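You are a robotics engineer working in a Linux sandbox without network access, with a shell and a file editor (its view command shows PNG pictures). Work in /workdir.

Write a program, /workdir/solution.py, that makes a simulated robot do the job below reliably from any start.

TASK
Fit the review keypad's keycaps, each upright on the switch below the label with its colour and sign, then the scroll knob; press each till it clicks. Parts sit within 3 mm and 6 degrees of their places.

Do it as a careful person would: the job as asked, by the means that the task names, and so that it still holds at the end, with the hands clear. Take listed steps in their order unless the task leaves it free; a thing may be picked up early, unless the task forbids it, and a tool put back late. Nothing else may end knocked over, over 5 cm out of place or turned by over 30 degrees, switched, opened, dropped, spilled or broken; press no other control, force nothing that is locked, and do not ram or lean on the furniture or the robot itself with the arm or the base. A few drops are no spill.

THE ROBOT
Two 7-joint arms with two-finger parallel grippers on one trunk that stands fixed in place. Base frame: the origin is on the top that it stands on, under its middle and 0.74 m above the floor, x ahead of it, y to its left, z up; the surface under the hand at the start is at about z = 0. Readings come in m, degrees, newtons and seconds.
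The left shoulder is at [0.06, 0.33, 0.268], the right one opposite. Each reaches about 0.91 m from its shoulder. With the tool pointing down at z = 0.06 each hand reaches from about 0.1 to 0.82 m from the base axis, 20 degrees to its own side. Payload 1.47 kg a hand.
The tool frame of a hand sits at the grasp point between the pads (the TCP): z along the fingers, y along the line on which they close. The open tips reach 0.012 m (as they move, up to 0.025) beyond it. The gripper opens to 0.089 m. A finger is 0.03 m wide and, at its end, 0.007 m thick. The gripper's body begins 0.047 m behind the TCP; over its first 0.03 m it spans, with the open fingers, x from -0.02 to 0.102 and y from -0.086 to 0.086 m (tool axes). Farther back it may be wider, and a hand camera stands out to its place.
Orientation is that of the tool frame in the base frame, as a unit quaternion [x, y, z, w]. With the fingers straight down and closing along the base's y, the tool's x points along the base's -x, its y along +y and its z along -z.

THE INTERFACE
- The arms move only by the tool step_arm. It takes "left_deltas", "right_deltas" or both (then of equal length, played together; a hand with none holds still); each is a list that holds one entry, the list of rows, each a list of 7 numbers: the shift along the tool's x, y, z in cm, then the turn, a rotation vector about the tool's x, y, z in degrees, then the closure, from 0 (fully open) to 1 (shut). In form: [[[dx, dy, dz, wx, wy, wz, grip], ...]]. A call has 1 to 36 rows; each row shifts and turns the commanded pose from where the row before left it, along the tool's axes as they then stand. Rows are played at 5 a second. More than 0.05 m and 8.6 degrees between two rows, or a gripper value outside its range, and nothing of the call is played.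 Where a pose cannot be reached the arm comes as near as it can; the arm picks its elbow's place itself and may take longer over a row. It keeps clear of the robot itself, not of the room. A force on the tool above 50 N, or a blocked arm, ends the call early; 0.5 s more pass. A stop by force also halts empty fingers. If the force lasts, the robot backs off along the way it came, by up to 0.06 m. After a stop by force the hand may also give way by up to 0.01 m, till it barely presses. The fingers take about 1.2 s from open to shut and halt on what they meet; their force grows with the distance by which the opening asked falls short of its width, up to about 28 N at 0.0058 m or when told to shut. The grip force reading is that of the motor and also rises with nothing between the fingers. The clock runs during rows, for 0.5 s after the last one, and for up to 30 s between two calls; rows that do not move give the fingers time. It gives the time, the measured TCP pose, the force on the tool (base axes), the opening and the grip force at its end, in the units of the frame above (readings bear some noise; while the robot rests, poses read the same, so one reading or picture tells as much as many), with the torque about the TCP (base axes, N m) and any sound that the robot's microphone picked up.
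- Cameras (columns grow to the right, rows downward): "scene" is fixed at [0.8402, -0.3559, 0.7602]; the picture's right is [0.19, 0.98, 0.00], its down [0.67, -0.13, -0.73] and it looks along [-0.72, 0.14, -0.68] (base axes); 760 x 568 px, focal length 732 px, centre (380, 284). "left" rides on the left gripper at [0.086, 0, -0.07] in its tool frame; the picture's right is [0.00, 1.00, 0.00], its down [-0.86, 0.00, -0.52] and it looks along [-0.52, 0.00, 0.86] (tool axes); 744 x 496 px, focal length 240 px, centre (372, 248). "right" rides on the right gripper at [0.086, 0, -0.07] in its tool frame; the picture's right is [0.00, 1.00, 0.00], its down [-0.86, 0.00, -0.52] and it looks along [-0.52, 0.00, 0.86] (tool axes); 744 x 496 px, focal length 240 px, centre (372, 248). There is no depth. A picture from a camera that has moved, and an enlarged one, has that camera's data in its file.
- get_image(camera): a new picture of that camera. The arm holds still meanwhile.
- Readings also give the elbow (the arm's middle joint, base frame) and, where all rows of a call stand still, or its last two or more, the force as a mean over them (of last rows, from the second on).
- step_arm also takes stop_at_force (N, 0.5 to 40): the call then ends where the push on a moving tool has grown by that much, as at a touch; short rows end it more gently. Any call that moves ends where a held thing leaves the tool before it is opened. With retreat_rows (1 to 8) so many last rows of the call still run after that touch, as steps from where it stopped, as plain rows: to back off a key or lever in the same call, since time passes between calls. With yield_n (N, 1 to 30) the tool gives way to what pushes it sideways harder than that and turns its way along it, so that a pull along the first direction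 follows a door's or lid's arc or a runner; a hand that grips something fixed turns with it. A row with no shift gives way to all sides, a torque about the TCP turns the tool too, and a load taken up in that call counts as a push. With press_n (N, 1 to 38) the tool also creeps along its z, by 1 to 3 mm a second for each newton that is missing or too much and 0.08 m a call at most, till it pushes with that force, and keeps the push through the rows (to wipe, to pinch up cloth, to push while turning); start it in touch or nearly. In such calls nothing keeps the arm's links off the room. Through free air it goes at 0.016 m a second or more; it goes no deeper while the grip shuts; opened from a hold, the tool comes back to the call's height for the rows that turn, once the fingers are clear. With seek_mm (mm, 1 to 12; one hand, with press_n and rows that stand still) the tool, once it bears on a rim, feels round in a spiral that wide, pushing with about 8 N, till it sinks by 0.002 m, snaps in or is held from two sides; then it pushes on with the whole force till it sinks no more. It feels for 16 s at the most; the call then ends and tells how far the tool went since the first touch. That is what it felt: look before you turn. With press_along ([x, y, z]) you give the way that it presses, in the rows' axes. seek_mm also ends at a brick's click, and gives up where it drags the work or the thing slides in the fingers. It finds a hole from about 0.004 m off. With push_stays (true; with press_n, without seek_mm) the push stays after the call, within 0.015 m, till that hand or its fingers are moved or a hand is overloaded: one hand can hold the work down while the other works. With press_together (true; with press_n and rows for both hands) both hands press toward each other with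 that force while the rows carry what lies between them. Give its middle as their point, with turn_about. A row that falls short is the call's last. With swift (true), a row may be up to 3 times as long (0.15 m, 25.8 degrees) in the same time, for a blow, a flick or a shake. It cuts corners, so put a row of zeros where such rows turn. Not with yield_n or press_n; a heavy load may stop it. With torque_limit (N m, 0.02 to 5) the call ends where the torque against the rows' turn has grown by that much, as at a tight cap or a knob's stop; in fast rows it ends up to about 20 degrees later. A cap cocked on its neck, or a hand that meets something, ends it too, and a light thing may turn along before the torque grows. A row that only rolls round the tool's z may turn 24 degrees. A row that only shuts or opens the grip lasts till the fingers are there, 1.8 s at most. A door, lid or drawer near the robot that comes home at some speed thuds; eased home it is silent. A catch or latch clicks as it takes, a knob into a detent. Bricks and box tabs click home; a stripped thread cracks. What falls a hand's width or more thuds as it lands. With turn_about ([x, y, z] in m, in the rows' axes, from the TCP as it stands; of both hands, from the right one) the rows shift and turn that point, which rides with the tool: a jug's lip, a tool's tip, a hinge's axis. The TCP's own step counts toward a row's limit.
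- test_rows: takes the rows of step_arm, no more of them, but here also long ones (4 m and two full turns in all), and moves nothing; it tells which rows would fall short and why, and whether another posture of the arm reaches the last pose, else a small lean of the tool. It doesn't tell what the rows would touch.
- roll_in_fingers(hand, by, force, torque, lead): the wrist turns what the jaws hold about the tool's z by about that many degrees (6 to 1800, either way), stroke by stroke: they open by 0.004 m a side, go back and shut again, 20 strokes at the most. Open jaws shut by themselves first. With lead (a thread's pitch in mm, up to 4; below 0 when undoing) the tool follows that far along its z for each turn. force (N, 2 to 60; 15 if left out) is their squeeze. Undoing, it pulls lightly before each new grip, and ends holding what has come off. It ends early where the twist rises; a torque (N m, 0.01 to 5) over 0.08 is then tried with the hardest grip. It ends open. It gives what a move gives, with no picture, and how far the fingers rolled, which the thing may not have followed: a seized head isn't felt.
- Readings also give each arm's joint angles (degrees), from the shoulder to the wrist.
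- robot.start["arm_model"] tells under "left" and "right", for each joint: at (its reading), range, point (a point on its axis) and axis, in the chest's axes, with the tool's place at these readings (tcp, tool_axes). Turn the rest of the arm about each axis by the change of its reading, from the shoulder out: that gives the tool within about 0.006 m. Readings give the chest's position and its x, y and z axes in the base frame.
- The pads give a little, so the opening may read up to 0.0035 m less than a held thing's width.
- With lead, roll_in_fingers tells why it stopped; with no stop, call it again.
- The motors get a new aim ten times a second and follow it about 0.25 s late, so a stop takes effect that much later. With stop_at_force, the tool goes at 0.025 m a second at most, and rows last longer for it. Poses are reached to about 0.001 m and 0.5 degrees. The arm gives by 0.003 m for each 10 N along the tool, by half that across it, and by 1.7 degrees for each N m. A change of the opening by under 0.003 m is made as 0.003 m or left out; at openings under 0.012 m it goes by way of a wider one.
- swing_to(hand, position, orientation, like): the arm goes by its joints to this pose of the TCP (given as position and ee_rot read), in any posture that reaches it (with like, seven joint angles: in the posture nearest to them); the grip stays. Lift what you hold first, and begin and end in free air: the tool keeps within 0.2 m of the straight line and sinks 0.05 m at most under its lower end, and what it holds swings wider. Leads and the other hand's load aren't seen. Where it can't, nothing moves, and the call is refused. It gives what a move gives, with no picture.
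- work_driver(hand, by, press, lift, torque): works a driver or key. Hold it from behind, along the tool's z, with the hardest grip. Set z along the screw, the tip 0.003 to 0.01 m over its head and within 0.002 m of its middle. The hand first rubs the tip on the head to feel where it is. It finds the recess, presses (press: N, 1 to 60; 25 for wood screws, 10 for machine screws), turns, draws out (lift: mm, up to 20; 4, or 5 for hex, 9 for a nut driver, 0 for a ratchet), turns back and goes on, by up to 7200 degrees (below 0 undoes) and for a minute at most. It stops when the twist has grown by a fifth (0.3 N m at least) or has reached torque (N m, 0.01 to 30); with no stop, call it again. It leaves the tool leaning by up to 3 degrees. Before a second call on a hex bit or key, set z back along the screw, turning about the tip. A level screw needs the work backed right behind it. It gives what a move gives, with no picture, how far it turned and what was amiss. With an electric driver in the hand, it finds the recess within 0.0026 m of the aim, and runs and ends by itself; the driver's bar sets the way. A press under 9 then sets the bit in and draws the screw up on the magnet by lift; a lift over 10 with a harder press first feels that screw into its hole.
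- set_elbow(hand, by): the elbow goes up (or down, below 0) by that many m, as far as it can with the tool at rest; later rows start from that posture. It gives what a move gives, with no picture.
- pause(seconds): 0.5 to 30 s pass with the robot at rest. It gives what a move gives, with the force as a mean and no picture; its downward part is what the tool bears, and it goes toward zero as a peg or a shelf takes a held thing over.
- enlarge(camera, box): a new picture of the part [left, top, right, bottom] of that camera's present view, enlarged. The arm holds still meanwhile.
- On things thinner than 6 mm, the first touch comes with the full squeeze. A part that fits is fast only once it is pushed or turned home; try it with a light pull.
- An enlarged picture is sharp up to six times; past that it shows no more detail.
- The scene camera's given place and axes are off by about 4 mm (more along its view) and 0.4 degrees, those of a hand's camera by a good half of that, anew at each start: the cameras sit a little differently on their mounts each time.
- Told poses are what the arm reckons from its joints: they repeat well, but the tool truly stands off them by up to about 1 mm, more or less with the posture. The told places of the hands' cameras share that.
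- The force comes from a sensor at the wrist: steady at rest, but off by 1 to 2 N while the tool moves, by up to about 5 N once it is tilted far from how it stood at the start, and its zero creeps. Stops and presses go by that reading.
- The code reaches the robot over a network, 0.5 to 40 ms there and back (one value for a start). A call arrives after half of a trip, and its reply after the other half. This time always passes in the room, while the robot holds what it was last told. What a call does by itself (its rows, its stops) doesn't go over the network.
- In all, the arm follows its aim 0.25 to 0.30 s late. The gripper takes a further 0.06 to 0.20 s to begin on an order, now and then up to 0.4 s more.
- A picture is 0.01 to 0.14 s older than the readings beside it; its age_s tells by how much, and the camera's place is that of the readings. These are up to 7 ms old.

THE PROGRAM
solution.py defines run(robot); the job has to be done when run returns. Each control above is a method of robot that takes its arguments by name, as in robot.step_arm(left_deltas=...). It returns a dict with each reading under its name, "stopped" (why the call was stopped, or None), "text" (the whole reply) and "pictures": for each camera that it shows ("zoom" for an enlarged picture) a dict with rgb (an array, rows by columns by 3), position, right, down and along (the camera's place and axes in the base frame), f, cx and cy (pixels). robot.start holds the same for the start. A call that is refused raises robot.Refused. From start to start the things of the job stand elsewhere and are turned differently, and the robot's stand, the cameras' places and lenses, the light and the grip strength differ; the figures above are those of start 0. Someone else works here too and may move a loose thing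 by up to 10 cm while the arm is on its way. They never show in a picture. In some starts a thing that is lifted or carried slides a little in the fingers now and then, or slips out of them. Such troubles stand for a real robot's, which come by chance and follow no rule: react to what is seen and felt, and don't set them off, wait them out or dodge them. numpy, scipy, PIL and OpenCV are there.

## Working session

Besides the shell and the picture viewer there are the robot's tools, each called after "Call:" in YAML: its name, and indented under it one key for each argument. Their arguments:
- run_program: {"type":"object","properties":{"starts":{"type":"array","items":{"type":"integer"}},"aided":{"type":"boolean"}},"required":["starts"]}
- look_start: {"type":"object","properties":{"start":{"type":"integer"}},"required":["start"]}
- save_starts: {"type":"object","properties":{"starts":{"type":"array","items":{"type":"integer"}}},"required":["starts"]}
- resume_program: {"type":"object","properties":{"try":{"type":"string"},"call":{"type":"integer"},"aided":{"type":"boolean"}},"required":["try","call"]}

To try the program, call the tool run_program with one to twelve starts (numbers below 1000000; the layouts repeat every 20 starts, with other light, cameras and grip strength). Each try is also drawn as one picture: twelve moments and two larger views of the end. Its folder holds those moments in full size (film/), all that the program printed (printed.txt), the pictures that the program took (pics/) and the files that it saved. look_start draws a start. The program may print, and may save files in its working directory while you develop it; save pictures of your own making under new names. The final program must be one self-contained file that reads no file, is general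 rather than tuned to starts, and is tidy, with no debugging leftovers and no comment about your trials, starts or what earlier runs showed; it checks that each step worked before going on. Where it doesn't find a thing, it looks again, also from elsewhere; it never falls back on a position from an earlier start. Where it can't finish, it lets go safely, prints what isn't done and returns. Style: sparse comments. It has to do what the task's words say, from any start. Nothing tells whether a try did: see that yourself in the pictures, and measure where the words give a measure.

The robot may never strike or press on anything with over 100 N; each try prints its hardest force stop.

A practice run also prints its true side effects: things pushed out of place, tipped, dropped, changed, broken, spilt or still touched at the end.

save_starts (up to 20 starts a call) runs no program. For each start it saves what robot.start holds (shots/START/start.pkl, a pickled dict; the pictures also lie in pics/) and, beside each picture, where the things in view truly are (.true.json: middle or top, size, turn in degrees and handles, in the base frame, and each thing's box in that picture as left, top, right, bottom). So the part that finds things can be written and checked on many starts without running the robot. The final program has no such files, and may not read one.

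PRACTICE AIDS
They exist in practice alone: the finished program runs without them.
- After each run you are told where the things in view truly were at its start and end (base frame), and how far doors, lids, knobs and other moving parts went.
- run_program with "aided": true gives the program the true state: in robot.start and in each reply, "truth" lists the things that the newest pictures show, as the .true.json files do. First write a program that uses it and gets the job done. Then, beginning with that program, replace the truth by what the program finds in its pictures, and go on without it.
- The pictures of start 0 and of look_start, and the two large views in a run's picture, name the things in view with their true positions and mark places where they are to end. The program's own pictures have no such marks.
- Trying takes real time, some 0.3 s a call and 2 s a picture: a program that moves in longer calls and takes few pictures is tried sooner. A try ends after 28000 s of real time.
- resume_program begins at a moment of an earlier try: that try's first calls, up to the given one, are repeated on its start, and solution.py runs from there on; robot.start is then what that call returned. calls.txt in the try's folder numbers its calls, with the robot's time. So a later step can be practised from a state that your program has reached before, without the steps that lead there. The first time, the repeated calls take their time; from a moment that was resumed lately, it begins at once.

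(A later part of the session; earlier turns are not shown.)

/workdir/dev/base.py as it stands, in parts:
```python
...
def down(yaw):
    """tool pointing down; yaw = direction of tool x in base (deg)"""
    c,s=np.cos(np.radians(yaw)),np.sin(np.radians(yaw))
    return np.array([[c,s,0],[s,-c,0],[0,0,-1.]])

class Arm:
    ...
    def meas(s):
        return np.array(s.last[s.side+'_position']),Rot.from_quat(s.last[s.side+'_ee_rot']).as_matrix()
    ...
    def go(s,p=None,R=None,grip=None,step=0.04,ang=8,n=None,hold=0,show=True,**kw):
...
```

```bash
cd /workdir; cat > dev/kin.py <<'E'
import numpy as np,pickle
from scipy.spatial.transform import Rotation as Rot
class Chain:
    def __init__(s,start,side):
        m=start['arm_model'][side]
        C=np.array(start['chest axes']).T; o=np.array(start['chest position'])
        s.q0=np.radians(m['at']); s.lim=np.radians(m['range'])
        s.P=np.array(m['point'])@C.T+o; s.A=np.array(m['axis'])@C.T; s.A/=np.linalg.norm(s.A,axis=1)[:,None]
        s.tcp=C@np.array(m['tcp'])+o; s.R=C@np.array(m['tool_axes']).T
    def fk(s,q):
        R=np.eye(3);t=np.zeros(3);P=[];A=[];F=[]
        for i in range(7):
            p=R@s.P[i]+t;a=R@s.A[i];P.append(p);A.append(a)
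            Q=Rot.from_rotvec(a*(q[i]-s.q0[i])).as_matrix()
            R=Q@R;t=Q@(t-p)+p;F.append((R,t))
        return R@s.tcp+t,R@s.R,np.array(P),np.array(A),F
if __name__=='__main__':
    np.set_printoptions(precision=4,suppress=True)
    for st in (0,7,13):
      d=pickle.load(open(f'/workdir/shots/{st}/start.pkl','rb'))
      for side in('left','right'):
        c=Chain(d,side)
        p,R,P,A,F=c.fk(np.zeros(7))
        print(st,side,p,'\n',R.T,'\n',np.hstack([P,A]))
    d=pickle.load(open(f'/workdir/shots/7/start.pkl','rb'));c=Chain(d,'right')
    for q in ([-29.9, -48.0, 63.9, 167.4, 55.0, 54.5, 164.1],[-71.8, -58.4, 90.0, 116.5, 61.2, 76.7, 175.1]):
        p,R,P,A,F=c.fk(np.radians(q));print(p,'\n',P)
E
python3 dev/kin.py | tail -64
python3 - <<'E'
import pickle
for s in range(20):
    d=pickle.load(open(f'/workdir/shots/{s}/start.pkl','rb'))
    P=d['pictures']
    print(s,d['left_position'],d['right_position'],d['left_ee_rot'],d['right_ee_rot'],d['chest position'],P['scene']['position'],P['scene']['f'],P['left']['f'],P['right']['f'],P['right']['rgb'].shape,P['scene']['rgb'].shape,d['arm_model']['right']['point'][0])
E
cat dev/base.py > solution.py; cat >> solution.py <<'E'

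def run(robot):
    T={t['name']:t for t in robot.start['truth']}
    L=Arm(robot,'left');A=Arm(robot,'right')
    L.go([0.35,0.35,0.3],show=False)
    kp=np.array(T['review keypad']['centre'])
    log=[]
    def shot(p,w,tag):
        r=robot.get_image(camera='right')['pictures']['right']
        d=p-r['position'];z=d@r['along'];u=r['cx']+r['f']*(d@r['right'])/z;v=r['cy']+r['f']*(d@r['down'])/z
        h=w*r['f']/z/2
        box=[int(max(0,u-h)),int(max(0,v-h/1.5)),int(min(744,u+h)),int(min(496,v+h/1.5))]
        z=robot.enlarge(camera='right',box=box)
        log.append(dict(tag=tag,full=r,zoom=z['pictures']['zoom'],p=z.get('right_position'),meas=A.meas()))
        print(tag,box,z['text'],z['pictures']['zoom']['rgb'].shape)
    A.go([0.4,-0.25,0.2],down(180))
    A.go([0.4,-0.15,0.2],down(270))
    top=kp+[0,0,0.008]
    for dx,dy,z in [(0,0,0.2),(-0.045,0.03,0.1),(0.045,0.03,0.1),(0.045,-0.03,0.1),(-0.045,-0.03,0.1),(0.06,0.10,0.1),(-0.03,0.12,0.1)]:
        A.go([kp[0]+dx,kp[1]+dy+0.086,z],down(270))
        if z>0.15: shot(top,0.23,'kp')
        elif dy<0.05: shot(top+[dx,dy,0],0.125,'kp')
        else: shot(top+[dx,0.02,0],0.125,'kp')
    A.go([0.4,-0.15,0.15],down(270))
    A.go([0.4,-0.25,0.15],down(180))
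    for n,t in T.items():
        if 'keycap' in n and 'tray' not in n or 'knob' in n:
            c=np.array(t['centre'])
            A.go([max(c[0]+0.086,0.3),c[1],0.08],down(180),show=False)
            shot(c+[0,0,0.008],0.07,n)
    pickle.dump(log,open('log.pkl','wb'))
E
```

```text
 [ 0.1125 -0.3301  0.5609  0.      1.     -0.    ]
 [ 0.035  -0.3301  0.9034 -0.0001  0.      1.    ]
 [ 0.035  -0.3301  0.9034 -0.      1.     -0.    ]
 [-0.041  -0.3301  1.0003 -0.0002  0.0001  1.    ]]
7 left [-0.0409  0.33    1.1501] 
 [[-1.     -0.0001  0.0002]
 [ 0.0001 -1.      0.0001]
 [ 0.0002  0.0001  1.    ]] 
 [[ 0.06    0.33    0.2677  0.      0.     -1.    ]
 [ 0.06    0.33    0.2677 -0.0001  1.      0.    ]
 [ 0.06    0.33    0.5607 -0.0001  0.0001 -1.    ]
 [ 0.1125  0.33    0.5608 -0.      1.     -0.    ]
 [ 0.0352  0.33    0.9032 -0.0001  0.     -1.    ]
 [ 0.0352  0.33    0.9032 -0.0001  1.     -0.    ]
 [-0.0409  0.33    1.0003 -0.0002 -0.0001 -1.    ]]
7 right [-0.0407 -0.3301  1.1499] 
 [[-1.     -0.0002  0.    ]
 [ 0.0002 -1.      0.0001]
 [ 0.      0.0001  1.    ]] 
 [[ 0.06   -0.33    0.2677  0.      0.      1.    ]
 [ 0.06   -0.33    0.2677 -0.      1.      0.    ]
 [ 0.06   -0.33    0.5608  0.0001  0.      1.    ]
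 [ 0.1126 -0.33    0.5607 -0.      1.     -0.0001]
 [ 0.0352 -0.33    0.9032  0.0001  0.0001  1.    ]
 [ 0.0352 -0.33    0.9032 -0.0001  1.     -0.0001]
 [-0.0408 -0.33    1.0001  0.      0.0001  1.    ]]
13 left [-0.0411  0.33    1.1504] 
 [[-1.      0.0003 -0.0002]
 [-0.0003 -1.     -0.    ]
 [-0.0002 -0.      1.    ]] 
 [[ 0.06    0.3299  0.268   0.      0.     -1.    ]
 [ 0.06    0.3299  0.268   0.0001  1.      0.    ]
 [ 0.06    0.3299  0.561   0.0001  0.     -1.    ]
 [ 0.1124  0.3299  0.5611  0.0003  1.      0.    ]
 [ 0.035   0.3298  0.9036  0.0001  0.0001 -1.    ]
 [ 0.035   0.3298  0.9036  0.0003  1.      0.    ]
 [-0.0411  0.3299  1.0006  0.0002  0.     -1.    ]]
13 right [-0.0411 -0.33    1.1504] 
 [[-1.      0.0002  0.0001]
 [-0.0002 -1.      0.0001]
 [ 0.0001  0.0001  1.    ]] 
 [[ 0.0598 -0.3301  0.268   0.      0.      1.    ]
 [ 0.0598 -0.3301  0.268   0.0002  1.      0.    ]
 [ 0.0599 -0.3301  0.561   0.      0.      1.    ]
 [ 0.1123 -0.3301  0.5611  0.0002  1.     -0.    ]
 [ 0.0349 -0.3301  0.9037  0.      0.0001  1.    ]
 [ 0.0349 -0.3301  0.9037  0.0002  1.     -0.0001]
 [-0.0411 -0.33    1.0006  0.0001  0.0001  1.    ]]
[ 0.291  -0.2319  0.071 ] 
 [[ 0.06   -0.33    0.2677]
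 [ 0.06   -0.33    0.2677]
 [-0.1288 -0.2214  0.4638]
 [-0.0918 -0.1883  0.481 ]
 [ 0.2182 -0.2109  0.3178]
 [ 0.2182 -0.2109  0.3178]
 [ 0.2912 -0.2318  0.2208]]
[ 0.453  -0.0436  0.1305] 
 [[ 0.06   -0.33    0.2677]
 [ 0.06   -0.33    0.2677]
 [-0.0179 -0.0929  0.4213]
 [ 0.032  -0.0765  0.4213]
 [ 0.3782 -0.0376  0.3776]
 [ 0.3782 -0.0376  0.3776]
 [ 0.4535 -0.0438  0.2803]]
0 [0.4618, -0.0304, 0.2489] [0.4078, -0.4944, 0.3209] [-0.001, 1.0, 0.0, 0.0] [0.0, 1.0, 0.0, 0.0] [-0.0, -0.0001, 0.2679] [ 0.8402 -0.3559  0.7602] 732.5 239.7 239.7 (496, 744, 3) (568, 760, 3) [0.06, -0.33, 0.0]
1 [0.4629, -0.0065, 0.3253] [0.4588, -0.4746, 0.3321] [-0.001, 1.0, -0.001, -0.002] [0.0, 1.0, 0.0, 0.001] [0.0001, -0.0, 0.2679] [ 0.9025 -0.2584  0.7098] 760.8 239.7 239.7 (496, 744, 3) (568, 760, 3) [0.06, -0.33, 0.0]
2 [0.3882, -0.0512, 0.2894] [0.37, -0.4759, 0.3531] [0.0, 1.0, -0.001, 0.002] [0.0, 1.0, 0.0, 0.0] [0.0001, 0.0, 0.2681] [ 0.7051 -0.3536  0.832 ] 682.1 239.7 239.7 (496, 744, 3) (568, 760, 3) [0.06, -0.33, 0.0]
3 [0.3902, -0.0295, 0.3017] [0.286, -0.4015, 0.2525] [0.0, 1.0, 0.0, 0.0] [0.0, 1.0, 0.0, 0.0] [-0.0002, 0.0001, 0.268] [ 0.6482 -0.5689  0.7295] 580.1 239.7 239.7 (496, 744, 3) (568, 760, 3) [0.06, -0.33, 0.0]
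4 [0.3882, -0.0457, 0.2759] [0.3508, -0.4009, 0.3464] [0.0, 1.0, 0.001, -0.001] [0.003, 1.0, -0.001, 0.0] [0.0001, 0.0001, 0.2681] [ 0.8193 -0.0339  0.6726] 736.1 239.7 239.7 (496, 744, 3) (568, 760, 3) [0.06, -0.33, 0.0]
5 [0.3901, -0.0386, 0.2803] [0.3918, -0.5402, 0.2896] [-0.001, 1.0, 0.0, 0.0] [0.0, 1.0, 0.0, 0.0] [0.0, 0.0, 0.2681] [ 0.9551 -0.0455  0.6155] 624.6 239.7 239.7 (496, 744, 3) (568, 760, 3) [0.06, -0.33, 0.0]
6 [0.463, -0.0009, 0.2706] [0.4209, -0.5002, 0.3339] [0.0, 1.0, 0.0, 0.0] [-0.001, 1.0, -0.001, 0.001] [-0.0001, 0.0001, 0.2679] [ 0.7509 -0.2052  0.8751] 702.3 239.7 239.7 (496, 744, 3) (568, 760, 3) [0.06, -0.33, 0.0]
7 [0.3849, -0.076, 0.3376] [0.4238, -0.4799, 0.27] [0.0, 1.0, 0.0, 0.0] [-0.001, 1.0, 0.0, -0.001] [-0.0, -0.0, 0.2677] [ 0.753  -0.3335  0.7923] 780.3 239.7 239.7 (496, 744, 3) (568, 760, 3) [0.06, -0.33, 0.0]
8 [0.4586, -0.0618, 0.2239] [0.4121, -0.5159, 0.354] [0.001, 1.0, -0.001, 0.001] [0.0, 1.0, 0.0, 0.002] [-0.0001, 0.0001, 0.2681] [ 0.2492 -0.8728  0.7114] 780.3 239.7 239.7 (496, 744, 3) (568, 760, 3) [0.06, -0.33, 0.0]
9 [0.5158, -0.0114, 0.2451] [0.3663, -0.5117, 0.34] [-0.001, 1.0, 0.001, 0.0] [0.0, 1.0, 0.001, 0.001] [0.0, -0.0, 0.2678] [ 0.8755 -0.2959  0.8216] 780.3 239.7 239.7 (496, 744, 3) (568, 760, 3) [0.06, -0.33, 0.0]
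10 [0.462, -0.0291, 0.2474] [0.3554, -0.4859, 0.3303] [0.0, 1.0, 0.0, 0.0] [0.0, 1.0, -0.001, 0.001] [0.0001, 0.0002, 0.2681] [ 0.7479 -0.4249  0.8397] 712.1 239.7 239.7 (496, 744, 3) (568, 760, 3) [0.06, -0.33, 0.0]
11 [0.4626, -0.0068, 0.3284] [0.3551, -0.5425, 0.3384] [0.001, 1.0, 0.0, 0.0] [0.0, 1.0, 0.0, 0.0] [-0.0, 0.0001, 0.268] [ 0.5563 -0.5991  0.9064] 637.0 239.7 239.7 (496, 744, 3) (568, 760, 3) [0.06, -0.33, 0.0]
12 [0.4587, -0.063, 0.2229] [0.3464, -0.539, 0.3533] [0.001, 1.0, 0.0, 0.0] [0.001, 1.0, 0.0, 0.0] [-0.0, -0.0001, 0.268] [ 0.7457 -0.2742  0.8248] 694.3 239.7 239.7 (496, 744, 3) (568, 760, 3) [0.06, -0.33, 0.0]
13 [0.3907, -0.0287, 0.3291] [0.186, -0.7105, 0.2802] [0.0, 1.0, 0.0, 0.0] [0.0, 1.0, -0.001, 0.0] [-0.0001, -0.0001, 0.268] [ 0.6921 -0.7275  0.8444] 700.5 239.7 239.7 (496, 744, 3) (568, 760, 3) [0.06, -0.33, 0.0]
14 [0.3903, -0.0361, 0.3249] [0.3471, -0.4055, 0.3288] [0.0, 1.0, 0.0, 0.001] [0.0, 1.0, 0.0, 0.0] [0.0001, -0.0002, 0.268] [0.4166 0.4106 0.6763] 780.3 239.7 239.7 (496, 744, 3) (568, 760, 3) [0.06, -0.33, 0.0]
15 [0.4629, -0.0128, 0.3281] [0.1865, -0.7097, 0.2633] [-0.001, 1.0, -0.001, 0.0] [0.0, 1.0, 0.0, 0.0] [-0.0002, 0.0001, 0.268] [ 0.9539 -0.0286  0.6808] 780.3 239.7 239.7 (496, 744, 3) (568, 760, 3) [0.06, -0.33, 0.0]
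16 [0.4623, -0.0233, 0.344] [0.4333, -0.4866, 0.3373] [0.0, 1.0, 0.0, 0.0] [0.0, 1.0, 0.0, 0.0] [-0.0, -0.0, 0.268] [ 0.8925 -0.3366  0.7115] 766.0 239.7 239.7 (496, 744, 3) (568, 760, 3) [0.06, -0.33, 0.0]
17 [0.4629, -0.011, 0.2914] [0.3938, -0.5055, 0.3127] [0.001, 1.0, 0.0, 0.001] [0.0, 1.0, 0.0, -0.001] [0.0, -0.0001, 0.268] [ 0.9193 -0.4455  0.5787] 735.9 239.7 239.7 (496, 744, 3) (568, 760, 3) [0.06, -0.33, 0.0]
18 [0.3879, -0.0522, 0.3294] [0.4101, -0.4239, 0.2687] [0.0, 1.0, 0.0, 0.0] [0.0, 1.0, 0.0, 0.0] [-0.0, 0.0, 0.268] [0.7339 0.2778 0.6321] 704.4 239.7 239.7 (496, 744, 3) (568, 760, 3) [0.06, -0.33, 0.0]
19 [0.4627, -0.0102, 0.2704] [0.3553, -0.5332, 0.3236] [0.0, 1.0, 0.0, 0.0] [0.001, 1.0, 0.0, 0.0] [0.0001, -0.0002, 0.2679] [ 0.8714 -0.7698  1.033 ] 780.3 239.7 239.7 (496, 744, 3) (568, 760, 3) [0.06, -0.33, 0.0]
```

Call:
run_program:
  starts: [7]
  aided: true

```text
start 7: the program crashed; ended at 16 s after 21 calls; force stops 0; side effects: none; picture: runs/005_start7/film.png
truly, at the start (base frame, m): review keypad middle [0.348, -0.038, 0.017], turned -6.0 degrees; one-star keycap middle [0.212, -0.185, 0.012], turned -81.0 degrees; two-star keycap middle [0.321, -0.267, 0.012], turned -95.0 degrees; three-star keycap middle [0.271, -0.314, 0.012], turned 3.0 degrees; four-star keycap middle [0.266, -0.226, 0.012], turned -83.0 degrees; five-star keycap middle [0.316, -0.18, 0.012], turned -92.0 degrees; remove keycap middle [0.375, -0.302, 0.012], turned -84.0 degrees; report keycap middle [0.368, -0.183, 0.012], turned -91.0 degrees; reply keycap middle [0.371, -0.242, 0.012], turned -87.0 degrees; up keycap middle [0.217, -0.273, 0.012], turned -87.0 degrees; down keycap middle [0.264, -0.183, 0.012], turned -87.0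 degrees; undo keycap middle [0.323, -0.311, 0.012], turned -177.0 degrees; done keycap middle [0.214, -0.229, 0.012], turned -78.0 degrees; scroll knob middle [0.219, -0.317, 0.013], turned -87.0 degrees; rubber stamp middle [0.32, -0.43, 0.039], turned -85.0 degrees; desk fan vanes middle [0.687, -0.544, 0.265], turned to 0.0 degrees (shut 0.0, open 180.0)
truly, at the end (base frame, m): review keypad middle [0.348, -0.038, 0.017], turned -6.0 degrees; one-star keycap middle [0.212, -0.185, 0.012], turned -81.0 degrees; two-star keycap middle [0.321, -0.267, 0.012], turned -95.0 degrees; three-star keycap middle [0.271, -0.314, 0.012], turned 3.0 degrees; four-star keycap middle [0.266, -0.226, 0.012], turned -83.0 degrees; five-star keycap middle [0.316, -0.18, 0.012], turned -92.0 degrees; remove keycap middle [0.375, -0.302, 0.012], turned -84.0 degrees; report keycap middle [0.368, -0.183, 0.012], turned -91.0 degrees; reply keycap middle [0.371, -0.242, 0.012], turned -87.0 degrees; up keycap middle [0.217, -0.273, 0.012], turned -87.0 degrees; down keycap middle [0.264, -0.183, 0.012], turned -87.0 degrees; undo keycap middle [0.323, -0.311, 0.012], turned -177.0 degrees; done keycap middle [0.214, -0.229, 0.012], turned -78.0 degrees; scroll knob middle [0.219, -0.317, 0.013], turned -87.0 degrees; mouse back button middle [0.416, 0.129, 0.027], slid to -0.0 (shut 0.0, open 0.001); mouse forward button middle [0.431, 0.132, 0.027], slid to -0.0 (shut 0.0, open 0.001)
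truly, parts that move: desk fan vanes turns from 0 (shut) to 180 (open) degrees: 0 at the start, 0 to 0 on the way, 0 at the end; left mouse button slides from 0 (shut) to 1 (open) mm: -0 at the start, -0 to -0 on the way, -0 at the end; mouse back button slides from 0 (shut) to 1 (open) mm: -0 at the start, -0 to -0 on the way, -0 at the end; right mouse button slides from 0 (shut) to 1 (open) mm: -0 at the start, -0 to -0 on the way, -0 at the end; mouse forward button slides from 0 (shut) to 1 (open) mm: -0 at the start, -0 to -0 on the way, -0 at the end
 0.03, 0.0] open 0.0888 0.0 J [-28.7, -24.0, 52.1, 135.9, 21.5, 61.4, 100.3] stop None pics []
t 9.7 cmd [0.348 0.048 0.2  ] pos [0.3478, 0.0484, 0.2003] q [-0.707, 0.708, 0.001, -0.001] F [-0.4, -0.1, -0.1] T [0.02, -0.04, 0.01] open 0.0888 0.1 J [-50.8, -14.8, 98.9, 117.9, 17.0, 61.0, 130.0] stop None pics []
kp [240, 14, 503, 189] 2.83 times; it has an f, cx and cy of its own (496, 744, 3)
t 10.9 cmd [0.303 0.078 0.1  ] pos [0.3035, 0.0777, 0.1004] q [-0.707, 0.708, 0.001, -0.002] F [0.0, 0.2, -0.2] T [-0.02, -0.01, 0.01] open 0.0888 0.1 J [-59.2, -25.4, 115.4, 124.1, 31.1, 49.0, 126.9] stop None pics []
kp [252, 22, 492, 182] 3.10 times; it has an f, cx and cy of its own (496, 744, 3)
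t 12.2 cmd [0.393 0.078 0.1  ] pos [0.3938, 0.0774, 0.1004] q [0.707, -0.707, -0.002, 0.002] F [0.2, -0.3, 0.2] T [0.04, 0.01, -0.01] open 0.0888 0.0 J [-78.2, -34.0, 122.3, 111.5, 35.6, 54.7, 116.5] stop None pics []
kp [253, 24, 493, 183] 3.10 times; it has an f, cx and cy of its own (496, 744, 3)
t 13.4 cmd [0.393 0.018 0.1  ] pos [0.3934, 0.0174, 0.1006] q [-0.707, 0.708, 0.002, 0.0] F [0.0, 0.4, 0.2] T [-0.05, 0.01, 0.0] open 0.0888 0.1 J [-73.4, -26.6, 116.1, 122.7, 32.2, 49.6, 113.2] stop None pics []
kp [252, 22, 492, 183] 3.08 times; it has an f, cx and cy of its own (496, 744, 3)
t 14.7 cmd [0.303 0.018 0.1  ] pos [0.3029, 0.0176, 0.0996] q [-0.707, 0.708, 0.001, 0.0] F [0.1, 0.0, 0.6] T [-0.01, 0.02, 0.0] open 0.0888 0.0 J [-46.3, -16.2, 100.9, 136.0, 23.7, 43.3, 127.5] stop None pics []
kp [250, 21, 492, 182] 3.07 times; it has an f, cx and cy of its own (496, 744, 3)
t 16.4 cmd [0.408 0.148 0.1  ] pos [0.4084, 0.1479, 0.1001] q [-0.707, 0.708, 0.001, -0.003] F [0.1, 0.3, 0.2] T [-0.04, 0.0, 0.0] open 0.0888 0.0 J [-86.2, -43.8, 128.4, 93.9, 38.2, 61.8, 121.0] stop None pics []
Traceback (most recent call last):
  File "solution.py", line 57, in run
    else: shot(top+[dx,0.02,0],0.125,'kp')
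          ~~~~^^^^^^^^^^^^^^^^^^^^^^^^^^^^
  File "solution.py", line 47, in shot
    z=robot.enlarge(camera='right',box=box)
Refused: -46 is not a number from 0 to 496
```

```bash
cd /workdir; sed -i 's/(0.06,0.10,0.1),(-0.03,0.12,0.1)/(0.06,-0.10,0.1),(-0.03,-0.08,0.1)/; s/elif dy<0.05/elif dy>-0.05/; s/top+\[dx,0.02,0\]/top+[dx,0.0,0]/; s/A.go(\[kp\[0\]+dx,kp\[1\]+dy+0.086,z\],down(270))/A.go([kp[0]+dx,kp[1]+dy+0.086,z],down(270),show=False)/; s/print(tag,box.*//' solution.py
```

```text
(no output)
```

Call:
run_program:
  starts: [7]
  aided: true

```text
start 7: the program ran to its end; ended at 47 s after 65 calls; force stops 0; side effects: none; picture: runs/006_start7/film.png
truly, at the start (base frame, m): review keypad middle [0.348, -0.038, 0.017], turned -6.0 degrees; one-star keycap middle [0.212, -0.185, 0.012], turned -81.0 degrees; two-star keycap middle [0.321, -0.267, 0.012], turned -95.0 degrees; three-star keycap middle [0.271, -0.314, 0.012], turned 3.0 degrees; four-star keycap middle [0.266, -0.226, 0.012], turned -83.0 degrees; five-star keycap middle [0.316, -0.18, 0.012], turned -92.0 degrees; remove keycap middle [0.375, -0.302, 0.012], turned -84.0 degrees; report keycap middle [0.368, -0.183, 0.012], turned -91.0 degrees; reply keycap middle [0.371, -0.242, 0.012], turned -87.0 degrees; up keycap middle [0.217, -0.273, 0.012], turned -87.0 degrees; down keycap middle [0.264, -0.183, 0.012], turned -87.0 degrees; undo keycap middle [0.323, -0.311, 0.012], turned -177.0 degrees; done keycap middle [0.214, -0.229, 0.012], turned -78.0 degrees; scroll knob middle [0.219, -0.317, 0.013], turned -87.0 degrees; rubber stamp middle [0.32, -0.43, 0.039], turned -85.0 degrees; desk fan vanes middle [0.687, -0.544, 0.265], turned to 0.0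 degrees (shut 0.0, open 180.0)
truly, at the end (base frame, m): review keypad middle [0.348, -0.038, 0.017], turned -6.0 degrees; one-star keycap middle [0.212, -0.185, 0.012], turned -81.0 degrees; two-star keycap middle [0.321, -0.267, 0.012], turned -95.0 degrees; three-star keycap middle [0.271, -0.314, 0.012], turned 3.0 degrees; four-star keycap middle [0.266, -0.226, 0.012], turned -83.0 degrees; five-star keycap middle [0.316, -0.18, 0.012], turned -92.0 degrees; remove keycap middle [0.375, -0.302, 0.012], turned -84.0 degrees; report keycap middle [0.368, -0.183, 0.012], turned -91.0 degrees; reply keycap middle [0.371, -0.242, 0.012], turned -87.0 degrees; up keycap middle [0.217, -0.273, 0.012], turned -87.0 degrees; down keycap middle [0.264, -0.183, 0.012], turned -87.0 degrees; undo keycap middle [0.323, -0.311, 0.012], turned -177.0 degrees; done keycap middle [0.214, -0.229, 0.012], turned -78.0 degrees; scroll knob middle [0.219, -0.317, 0.013], turned -87.0 degrees; keycap tray middle [0.293, -0.247, 0.004], turned -87.0 degrees; rubber stamp middle [0.32, -0.43, 0.039], turned -85.0 degrees
truly, parts that move: desk fan vanes turns from 0 (shut) to 180 (open) degrees: 0 at the start, 0 to 0 on the way, 0 at the end; left mouse button slides from 0 (shut) to 1 (open) mm: -0 at the start, -0 to -0 on the way, -0 at the end; mouse back button slides from 0 (shut) to 1 (open) mm: -0 at the start, -0 to -0 on the way, -0 at the end; right mouse button slides from 0 (shut) to 1 (open) mm: -0 at the start, -0 to -0 on the way, -0 at the end
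t 5.7 cmd [ 0.4  -0.25  0.2 ] pos [0.4002, -0.2504, 0.1999] q [-0.001, 1.0, 0.0, -0.001] F [0.1, -0.1, 0.1] T [0.02, 0.01, -0.01] open 0.0888 0.1 J [-48.2, -38.5, 54.0, 141.1, 32.9, 67.8, 165.0] stop None pics []
t 8.8 cmd [ 0.4  -0.15  0.2 ] pos [0.4007, -0.1508, 0.2006] q [0.708, -0.707, 0.001, 0.0] F [-0.1, -0.2, -0.1] T [0.03, -0.01, 0.0] open 0.0888 0.0 J [-28.5, -23.9, 51.9, 135.9, 21.3, 61.2, 100.1] stop None pics []
t 21.5 cmd [ 0.4  -0.15  0.15] pos [0.3998, -0.1497, 0.15] q [0.707, -0.707, -0.001, -0.001] F [-0.2, 0.1, 0.2] T [-0.01, -0.03, 0.0] open 0.0888 0.1 J [-30.7, -18.6, 57.2, 140.9, 20.2, 51.2, 102.0] stop None pics []
t 24.4 cmd [ 0.4  -0.25  0.15] pos [0.3996, -0.25, 0.1499] q [0.0, 1.0, 0.002, 0.0] F [-0.1, 0.3, 0.3] T [-0.04, -0.01, 0.0] open 0.0888 0.1 J [-48.4, -33.2, 59.2, 146.3, 34.2, 57.3, 166.0] stop None pics []
```

```bash
cd /workdir; ls runs/006_start7 . ; cat > dev/vis.py <<'E'
import numpy as np,cv2,pickle
def proj(pic,P):
    d=np.asarray(P)-pic['position'];z=d@pic['along']
    return np.stack([pic['cx']+pic['f']*(d@pic['right'])/z,pic['cy']+pic['f']*(d@pic['down'])/z],-1)
def rect(pic,c,yaw,w,h,res):
    a=np.radians(yaw);ex=np.array([np.cos(a),np.sin(a),0]);ey=np.array([-np.sin(a),np.cos(a),0])
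    u=(np.arange(int(w/res))+.5)*res-w/2;v=h/2-(np.arange(int(h/res))+.5)*res
    P=np.asarray(c)+u[None,:,None]*ex+v[:,None,None]*ey
    uv=(proj(pic,P)-0.5).astype(np.float32)
    return cv2.remap(pic['rgb'],uv[...,0],uv[...,1],cv2.INTER_CUBIC)
def save(n,im): cv2.imwrite(n,im[...,::-1] if im.ndim==3 else im)
E
cat > dev/a.py <<'E'
from vis import *
import json
log=pickle.load(open('/workdir/runs/006_start7/log.pkl','rb'))
T={t['name']:t for t in json.load(open('/workdir/shots/7/pics/000_scene.true.json'))['things']}
save('/workdir/dev/k0.png',rect(log[0]['zoom'],[0.348,-0.038,0.02],-6,0.21,0.15,0.00017))
save('/workdir/dev/k1.png',np.vstack([log[5]['zoom']['rgb'],log[6]['zoom']['rgb']]))
ims=[rect(l['zoom'],np.array(T[l['tag']]['centre'])+[0,0,0.008],T[l['tag']]['yaw'],0.048,0.036,0.00014) for l in log[7:]]
ims+=[ims[0]*0]*3
save('/workdir/dev/c0.png',np.vstack([np.hstack(ims[i*4:i*4+4]) for i in range(4)]))
E
cd dev; python3 a.py
```

```text
.:
dev
pics
runs
shots
solution.py
start0

runs/006_start7:
calls.txt
film
film.png
log.pkl
pics
printed.txt
solution.py
```

View /workdir/dev/k0.png

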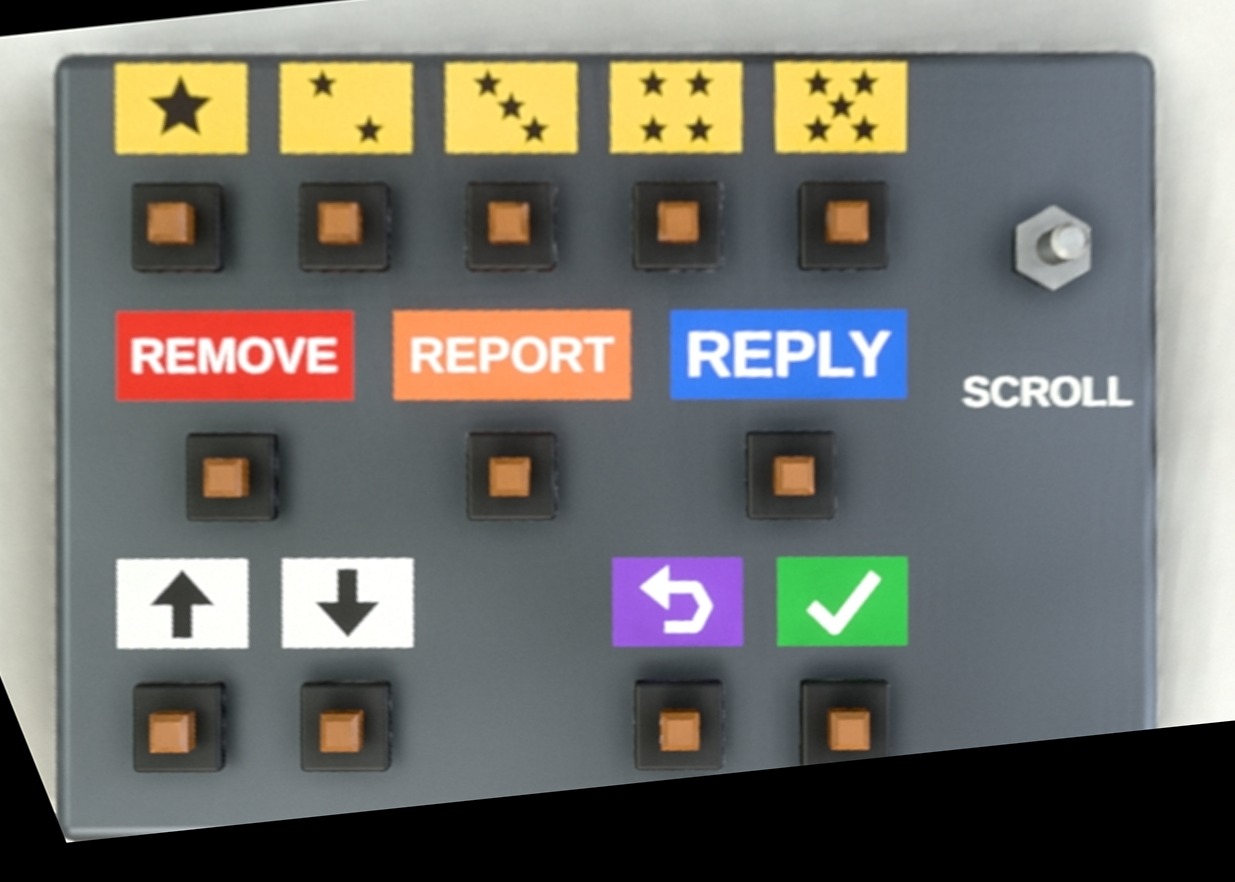

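View /workdir/dev/k1.png

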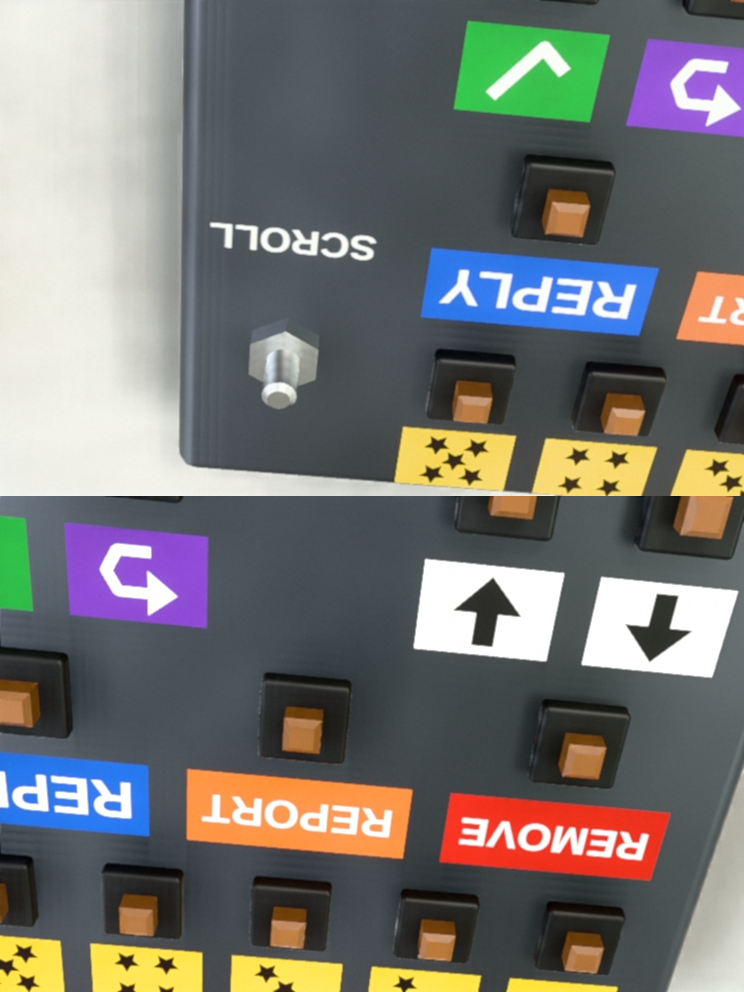

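View /workdir/dev/c0.png

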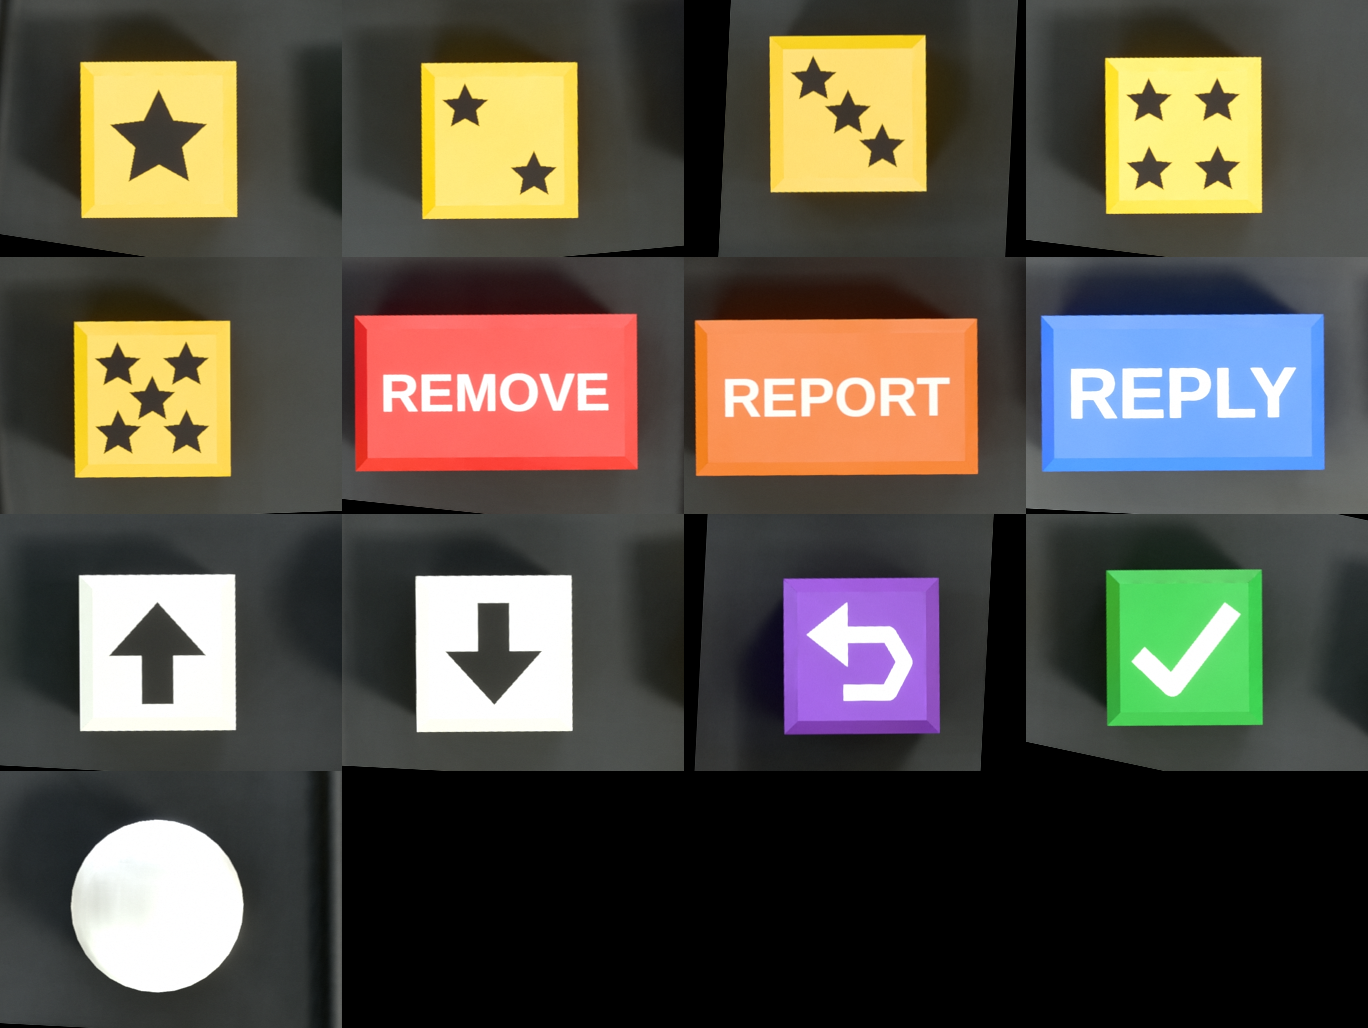

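```bash
cd /workdir/dev; cat > ba.py <<'E'
from vis import *
from scipy.spatial.transform import Rotation as Rot
from scipy.optimize import least_squares
from scipy.ndimage import map_coordinates,gaussian_filter
np.set_printoptions(precision=3,suppress=True,linewidth=150)
log=pickle.load(open('/workdir/runs/006_start7/log.pkl','rb'))[:7]
labs=[(-72+28*i,57,22,15) for i in range(5)]+[(-63+47*i,15,40,15) for i in range(3)]+[(-72+28*i,-27,22,15) for i in (0,1,3,4)]
labs=np.array(labs,float)
def samples(labs):
    P=[];N=[];I=[]
    for k,(x,y,w,h) in enumerate(labs):
        for e,(nx,ny) in enumerate([(1,0),(-1,0),(0,1),(0,-1)]):
            for t in np.linspace(-.8,.8,9):
                P.append([x+nx*w/2+abs(ny)*t*w/2,y+ny*h/2+abs(nx)*t*h/2,0]);N.append([nx,ny,0]);I.append(k*4+e)
    return np.array(P)/1000,np.array(N,float),np.array(I)
def world(P,x): return Rot.from_rotvec(x[3:6]).apply(P)+x[:3]
def measure(pic,x,P,N,rng):
    ts=np.linspace(-rng,rng,61)
    uv=proj(pic,world((P[:,None]+ts[None,:,None]*N[:,None]).reshape(-1,3),x)).reshape(len(P),-1,2)
    im=gaussian_filter(pic['rgb'].max(2).astype(float),0.8)
    v=map_coordinates(im,[uv[...,1]-.5,uv[...,0]-.5],order=1,cval=np.nan)
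    g=-np.gradient(v,axis=1);ok=np.isfinite(g).all(1);g=np.nan_to_num(g)
    w=np.maximum(g-g.max(1,keepdims=True)*.5,0);ok&=(v[:,0]-v[:,-1]>30)
    t=(w*ts).sum(1)/(w.sum(1)+1e-9)
    return proj(pic,world(P+t[:,None]*N,x)),ok
def back(pic,x,uv):
    R=Rot.from_rotvec(x[3:6]).as_matrix()
    d=(pic['along']+((uv[:,:1]-pic['cx'])*pic['right']+(uv[:,1:]-pic['cy'])*pic['down'])/pic['f'])@R
    o=(pic['position']-x[:3])@R
    return o+d*(-o[2]/d[:,2:])
P,N,I=samples(labs)
X=[];M=[]
for l in log:
    pic=l['zoom'];x=np.array([0.346,-0.0385,0.019,0,0,np.radians(-6)])
    for rng in (0.003,0.002,0.001,0.0008):
        uv,ok=measure(pic,x,P,N,rng)
        r=least_squares(lambda x:np.r_[((back(pic,x,uv[ok])-P[ok])*N[ok]).sum(1)*1000],x,loss='soft_l1',f_scale=0.1,x_scale=[1e-3]*3+[1e-2]*3);x=r.x
    print(ok.sum(),x[:3]*1000,np.degrees(x[3:]),r.fun.mean(),r.fun.std())
    X.append(x);M.append((uv,ok,r.fun))
res=np.concatenate([m[2] for m in M]);II=np.concatenate([I[m[1]] for m in M])
print(np.array([np.median(res[II==k]) for k in range(48)]).reshape(12,4))
pickle.dump(X,open('X.pkl','wb'))
E
python3 ba.py
```

```text
432 [346.152 -38.167  20.559] [ 0.183  0.287 -5.832] 0.13056113884694986 0.07780660407066761
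213 [346.247 -37.651  20.223] [ 0.349  0.449 -5.774] 0.10068485960437926 0.0500819659900325
162 [346.465 -37.635  20.329] [ 0.644 -0.02  -5.836] 0.08403898320854021 0.0575884654615799
102 [346.226 -37.702  20.415] [-0.942  0.33  -5.771] 0.03828320456607904 0.04301655005085877
126 [346.598 -37.696  19.756] [-0.487  0.598 -5.775] 0.06664764397083774 0.04356263679857425
178 [346.363 -37.747  21.087] [-0.289  0.338 -5.748] 0.0680087230889701 0.048929898338573384
294 [346.141 -37.904  19.953] [-0.248  0.378 -5.777] 0.09125857346568 0.05409264556374799
[[ 0.219 -0.013  0.05   0.121]
 [ 0.162  0.094  0.065  0.146]
 [ 0.134  0.129  0.07   0.106]
 [ 0.112  0.13   0.081  0.091]
 [ 0.038  0.167  0.066  0.091]
 [ 0.121  0.051  0.145  0.099]
 [ 0.108  0.098  0.132  0.074]
 [ 0.015  0.083  0.135  0.043]
 [ 0.16   0.024  0.117  0.069]
 [ 0.112  0.102  0.132  0.084]
 [ 0.051  0.091  0.065  0.031]
 [ 0.001  0.073  0.061  0.031]]
```

```bash
cd /workdir/dev; cat > b.py <<'E'
from vis import *
from scipy.spatial.transform import Rotation as Rot
from scipy.optimize import minimize
import sys
np.set_printoptions(precision=3,suppress=True,linewidth=150)
log=pickle.load(open('/workdir/runs/006_start7/log.pkl','rb'))[:7]
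X=pickle.load(open('X.pkl','rb'))
def world(P,x): return Rot.from_rotvec(x[3:6]).apply(np.array(P)/1000)+x[:3]
sw=[(-72+28*i,37) for i in range(5)]+[(-63+47*i,-5) for i in range(3)]+[(-72+28*i,-47) for i in (0,1,3,4)]
def sq(c,a,z): return [[c[0]+sx*a,c[1]+sy*a,z] for sx,sy in((1,1),(-1,1),(-1,-1),(1,-1))]
# stem silhouettes
obs=[]
for l,x in zip(log[1:],X[1:]):
    pic=l['zoom'];im=pic['rgb'].astype(float)
    for c in sw:
        u=proj(pic,world([[*c,6]],x))[0]
        if 45<u[0]<700 and 45<u[1]<450:
            u0=(u-40).astype(int);cr=im[u0[1]:u0[1]+80,u0[0]:u0[0]+80]
            m=((cr[...,0]-cr[...,2])>25).astype(np.uint8)
            n,lab=cv2.connectedComponents(m);m=(lab==lab[40,40]).astype(np.uint8)
            ct=max(cv2.findContours(m,0,1)[0],key=len)[:,0]+u0+.5
            obs.append((pic,x,c,ct))
def hull_d(pts,ct):
    h=cv2.convexHull(pts.astype(np.float32))
    return np.array([cv2.pointPolygonTest(h,(float(a),float(b)),True) for a,b in ct[::3]])-.5
from scipy.optimize import least_squares
def f(p):
    dx,dy,a,z0,z1,c=p
    return np.concatenate([hull_d(proj(pic,world(sq((k[0]+dx,k[1]+dy),a,z0)+sq((k[0]+dx,k[1]+dy),a,z1-c)+sq((k[0]+dx,k[1]+dy),a-c,z1),x)),ct) for pic,x,k,ct in obs])
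r=least_squares(f,[0.01,0.01,3.3,3,9,1],diff_step=None,x_scale=1,jac=lambda p:np.array([(f(p+d)-f(p-d))/.1 for d in np.eye(6)*.05]).T,loss='soft_l1');print(len(obs),r.x,r.fun.std())
def circ(c,r,z,n=24,ph=0): return [[c[0]+r*np.cos(t),c[1]+r*np.sin(t),z] for t in ph+np.arange(n)*2*np.pi/n]
ims=[]
for k,c,polys in [(5,(40,37),'s'),(6,(-63,-5),'s'),(5,(75,33),'k'),(0,(75,33),'k'),(2,(75,33),'k'),(1,(-72,37),'s')]:
    pic=log[k]['zoom'];x=X[k];u0=(proj(pic,world([[*c,6]],x))[0]-65).astype(int);S=4
    cr=cv2.warpAffine(pic['rgb'],np.array([[S,0,(-u0[0]+.5)*S-.5],[0,S,(-u0[1]+.5)*S-.5]]),(130*S,130*S),flags=cv2.INTER_CUBIC)
    cr=(255*(cr/255.)**.7).astype(np.uint8)
    ps=[sq(c,7,0),sq(c,7,2.5),sq(c,r.x[2],r.x[3]),sq(c,r.x[2]-r.x[5],r.x[4])] if polys=='s' else [circ(c,7,0,6,np.pi/2),circ(c,7,3,6,np.pi/2),circ(c,3,3),circ(c,2,14)]
    for P in ps: cv2.polylines(cr,[(((proj(pic,world(P,x))-u0)*S-.5)*16).astype(np.int32)],True,(0,255,0),1,cv2.LINE_AA,4)
    ims.append(cr)
save('o.png',np.vstack([np.hstack(ims[:3]),np.hstack(ims[3:])]))
E
python3 b.py
```

```text
20 [-0.021 -0.477  3.251  3.679 10.298  2.359] 0.5987891253036206
```

View /workdir/dev/o.png

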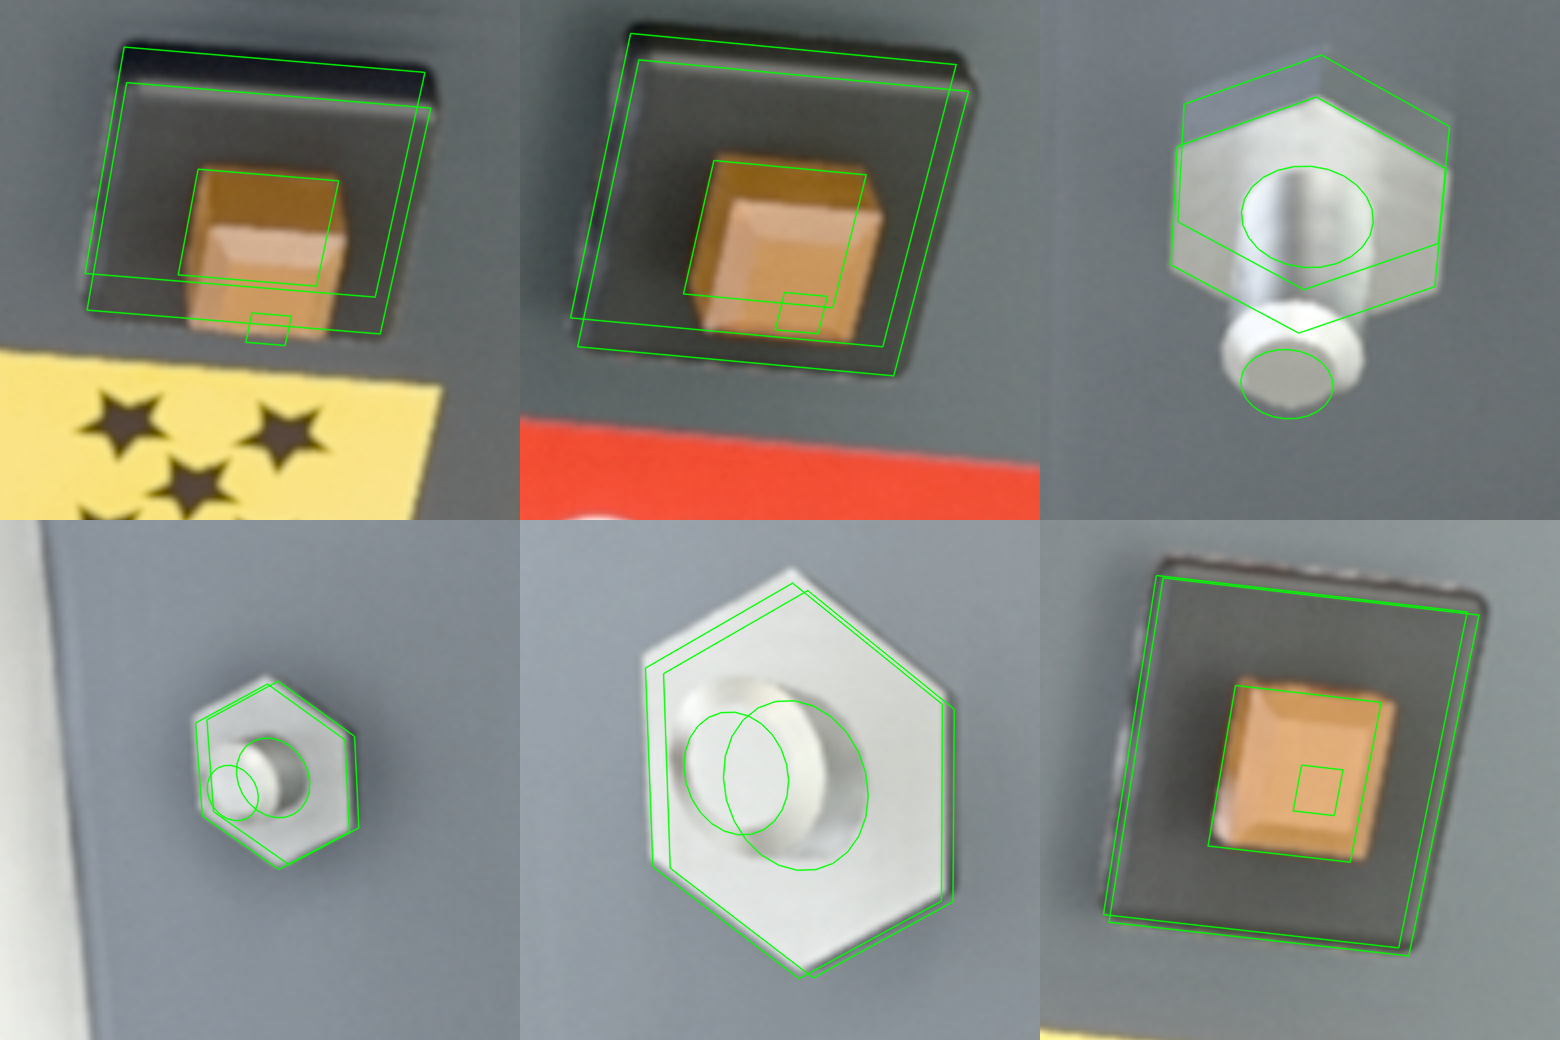

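```bash
cd /workdir; cat dev/base.py > solution.py; cat >> solution.py <<'E'

def run(robot):
    L=Arm(robot,'left');A=Arm(robot,'right')
    L.go([0.33,0.33,0.33],show=False,grip=0.65)
    A.go([0.36,-0.2,0.17],down(270),show=False,grip=0.65)
    def test(A,p,R):
        rows=A.rows(np.array(p),R,0.65,n=1)
        t=robot.test_rows(**{A.side+'_deltas':[rows]})['text']
        return 2 if 'every row' in t else 1 if 'another posture' in t else 0
    def search(A,f,R,lo,hi):
        if not test(A,f(hi),R): return ' none'
        for i in range(5):
            m=(lo+hi)/2
            if test(A,f(m),R): hi=m
            else: lo=m
        return '%.3f'%hi
    yaws=range(0,360,45)
    print('right near own base; columns rel yaw',list(yaws))
    for ph in (-20,0,40):
        u=np.array([np.cos(np.radians(ph)),np.sin(np.radians(ph)),0])
        print(ph,[search(A,lambda r:np.array([0.06,-0.33,0.033])+r*u,down(y+ph),0.09,0.25) for y in yaws])
    print('right near pole')
    for yy in (-0.1,-0.05,0,0.05,0.1):
        print(yy,[search(A,lambda r:np.array([r,yy,0.053]),down(y),0.06,0.28) for y in yaws])
    A.go([0.36,-0.45,0.3],down(200),show=False)
    A.go([0.2,-0.7,0.3],down(180))
    L.go([0.36,-0.05,0.2],down(180),show=True)
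    print('left near right base (x)')
    for yy in (-0.2,-0.25,-0.3,-0.34,-0.37):
        print(yy,[search(L,lambda r:np.array([r,yy,0.033]),down(y),0.12,0.25) for y in yaws])
    print('left near pole')
    for yy in (-0.1,-0.05,0,0.05):
        print(yy,[search(L,lambda r:np.array([r,yy,0.053]),down(y),0.06,0.28) for y in yaws])
    robot.get_image(camera='scene')
E
```

```text
(no output)
```

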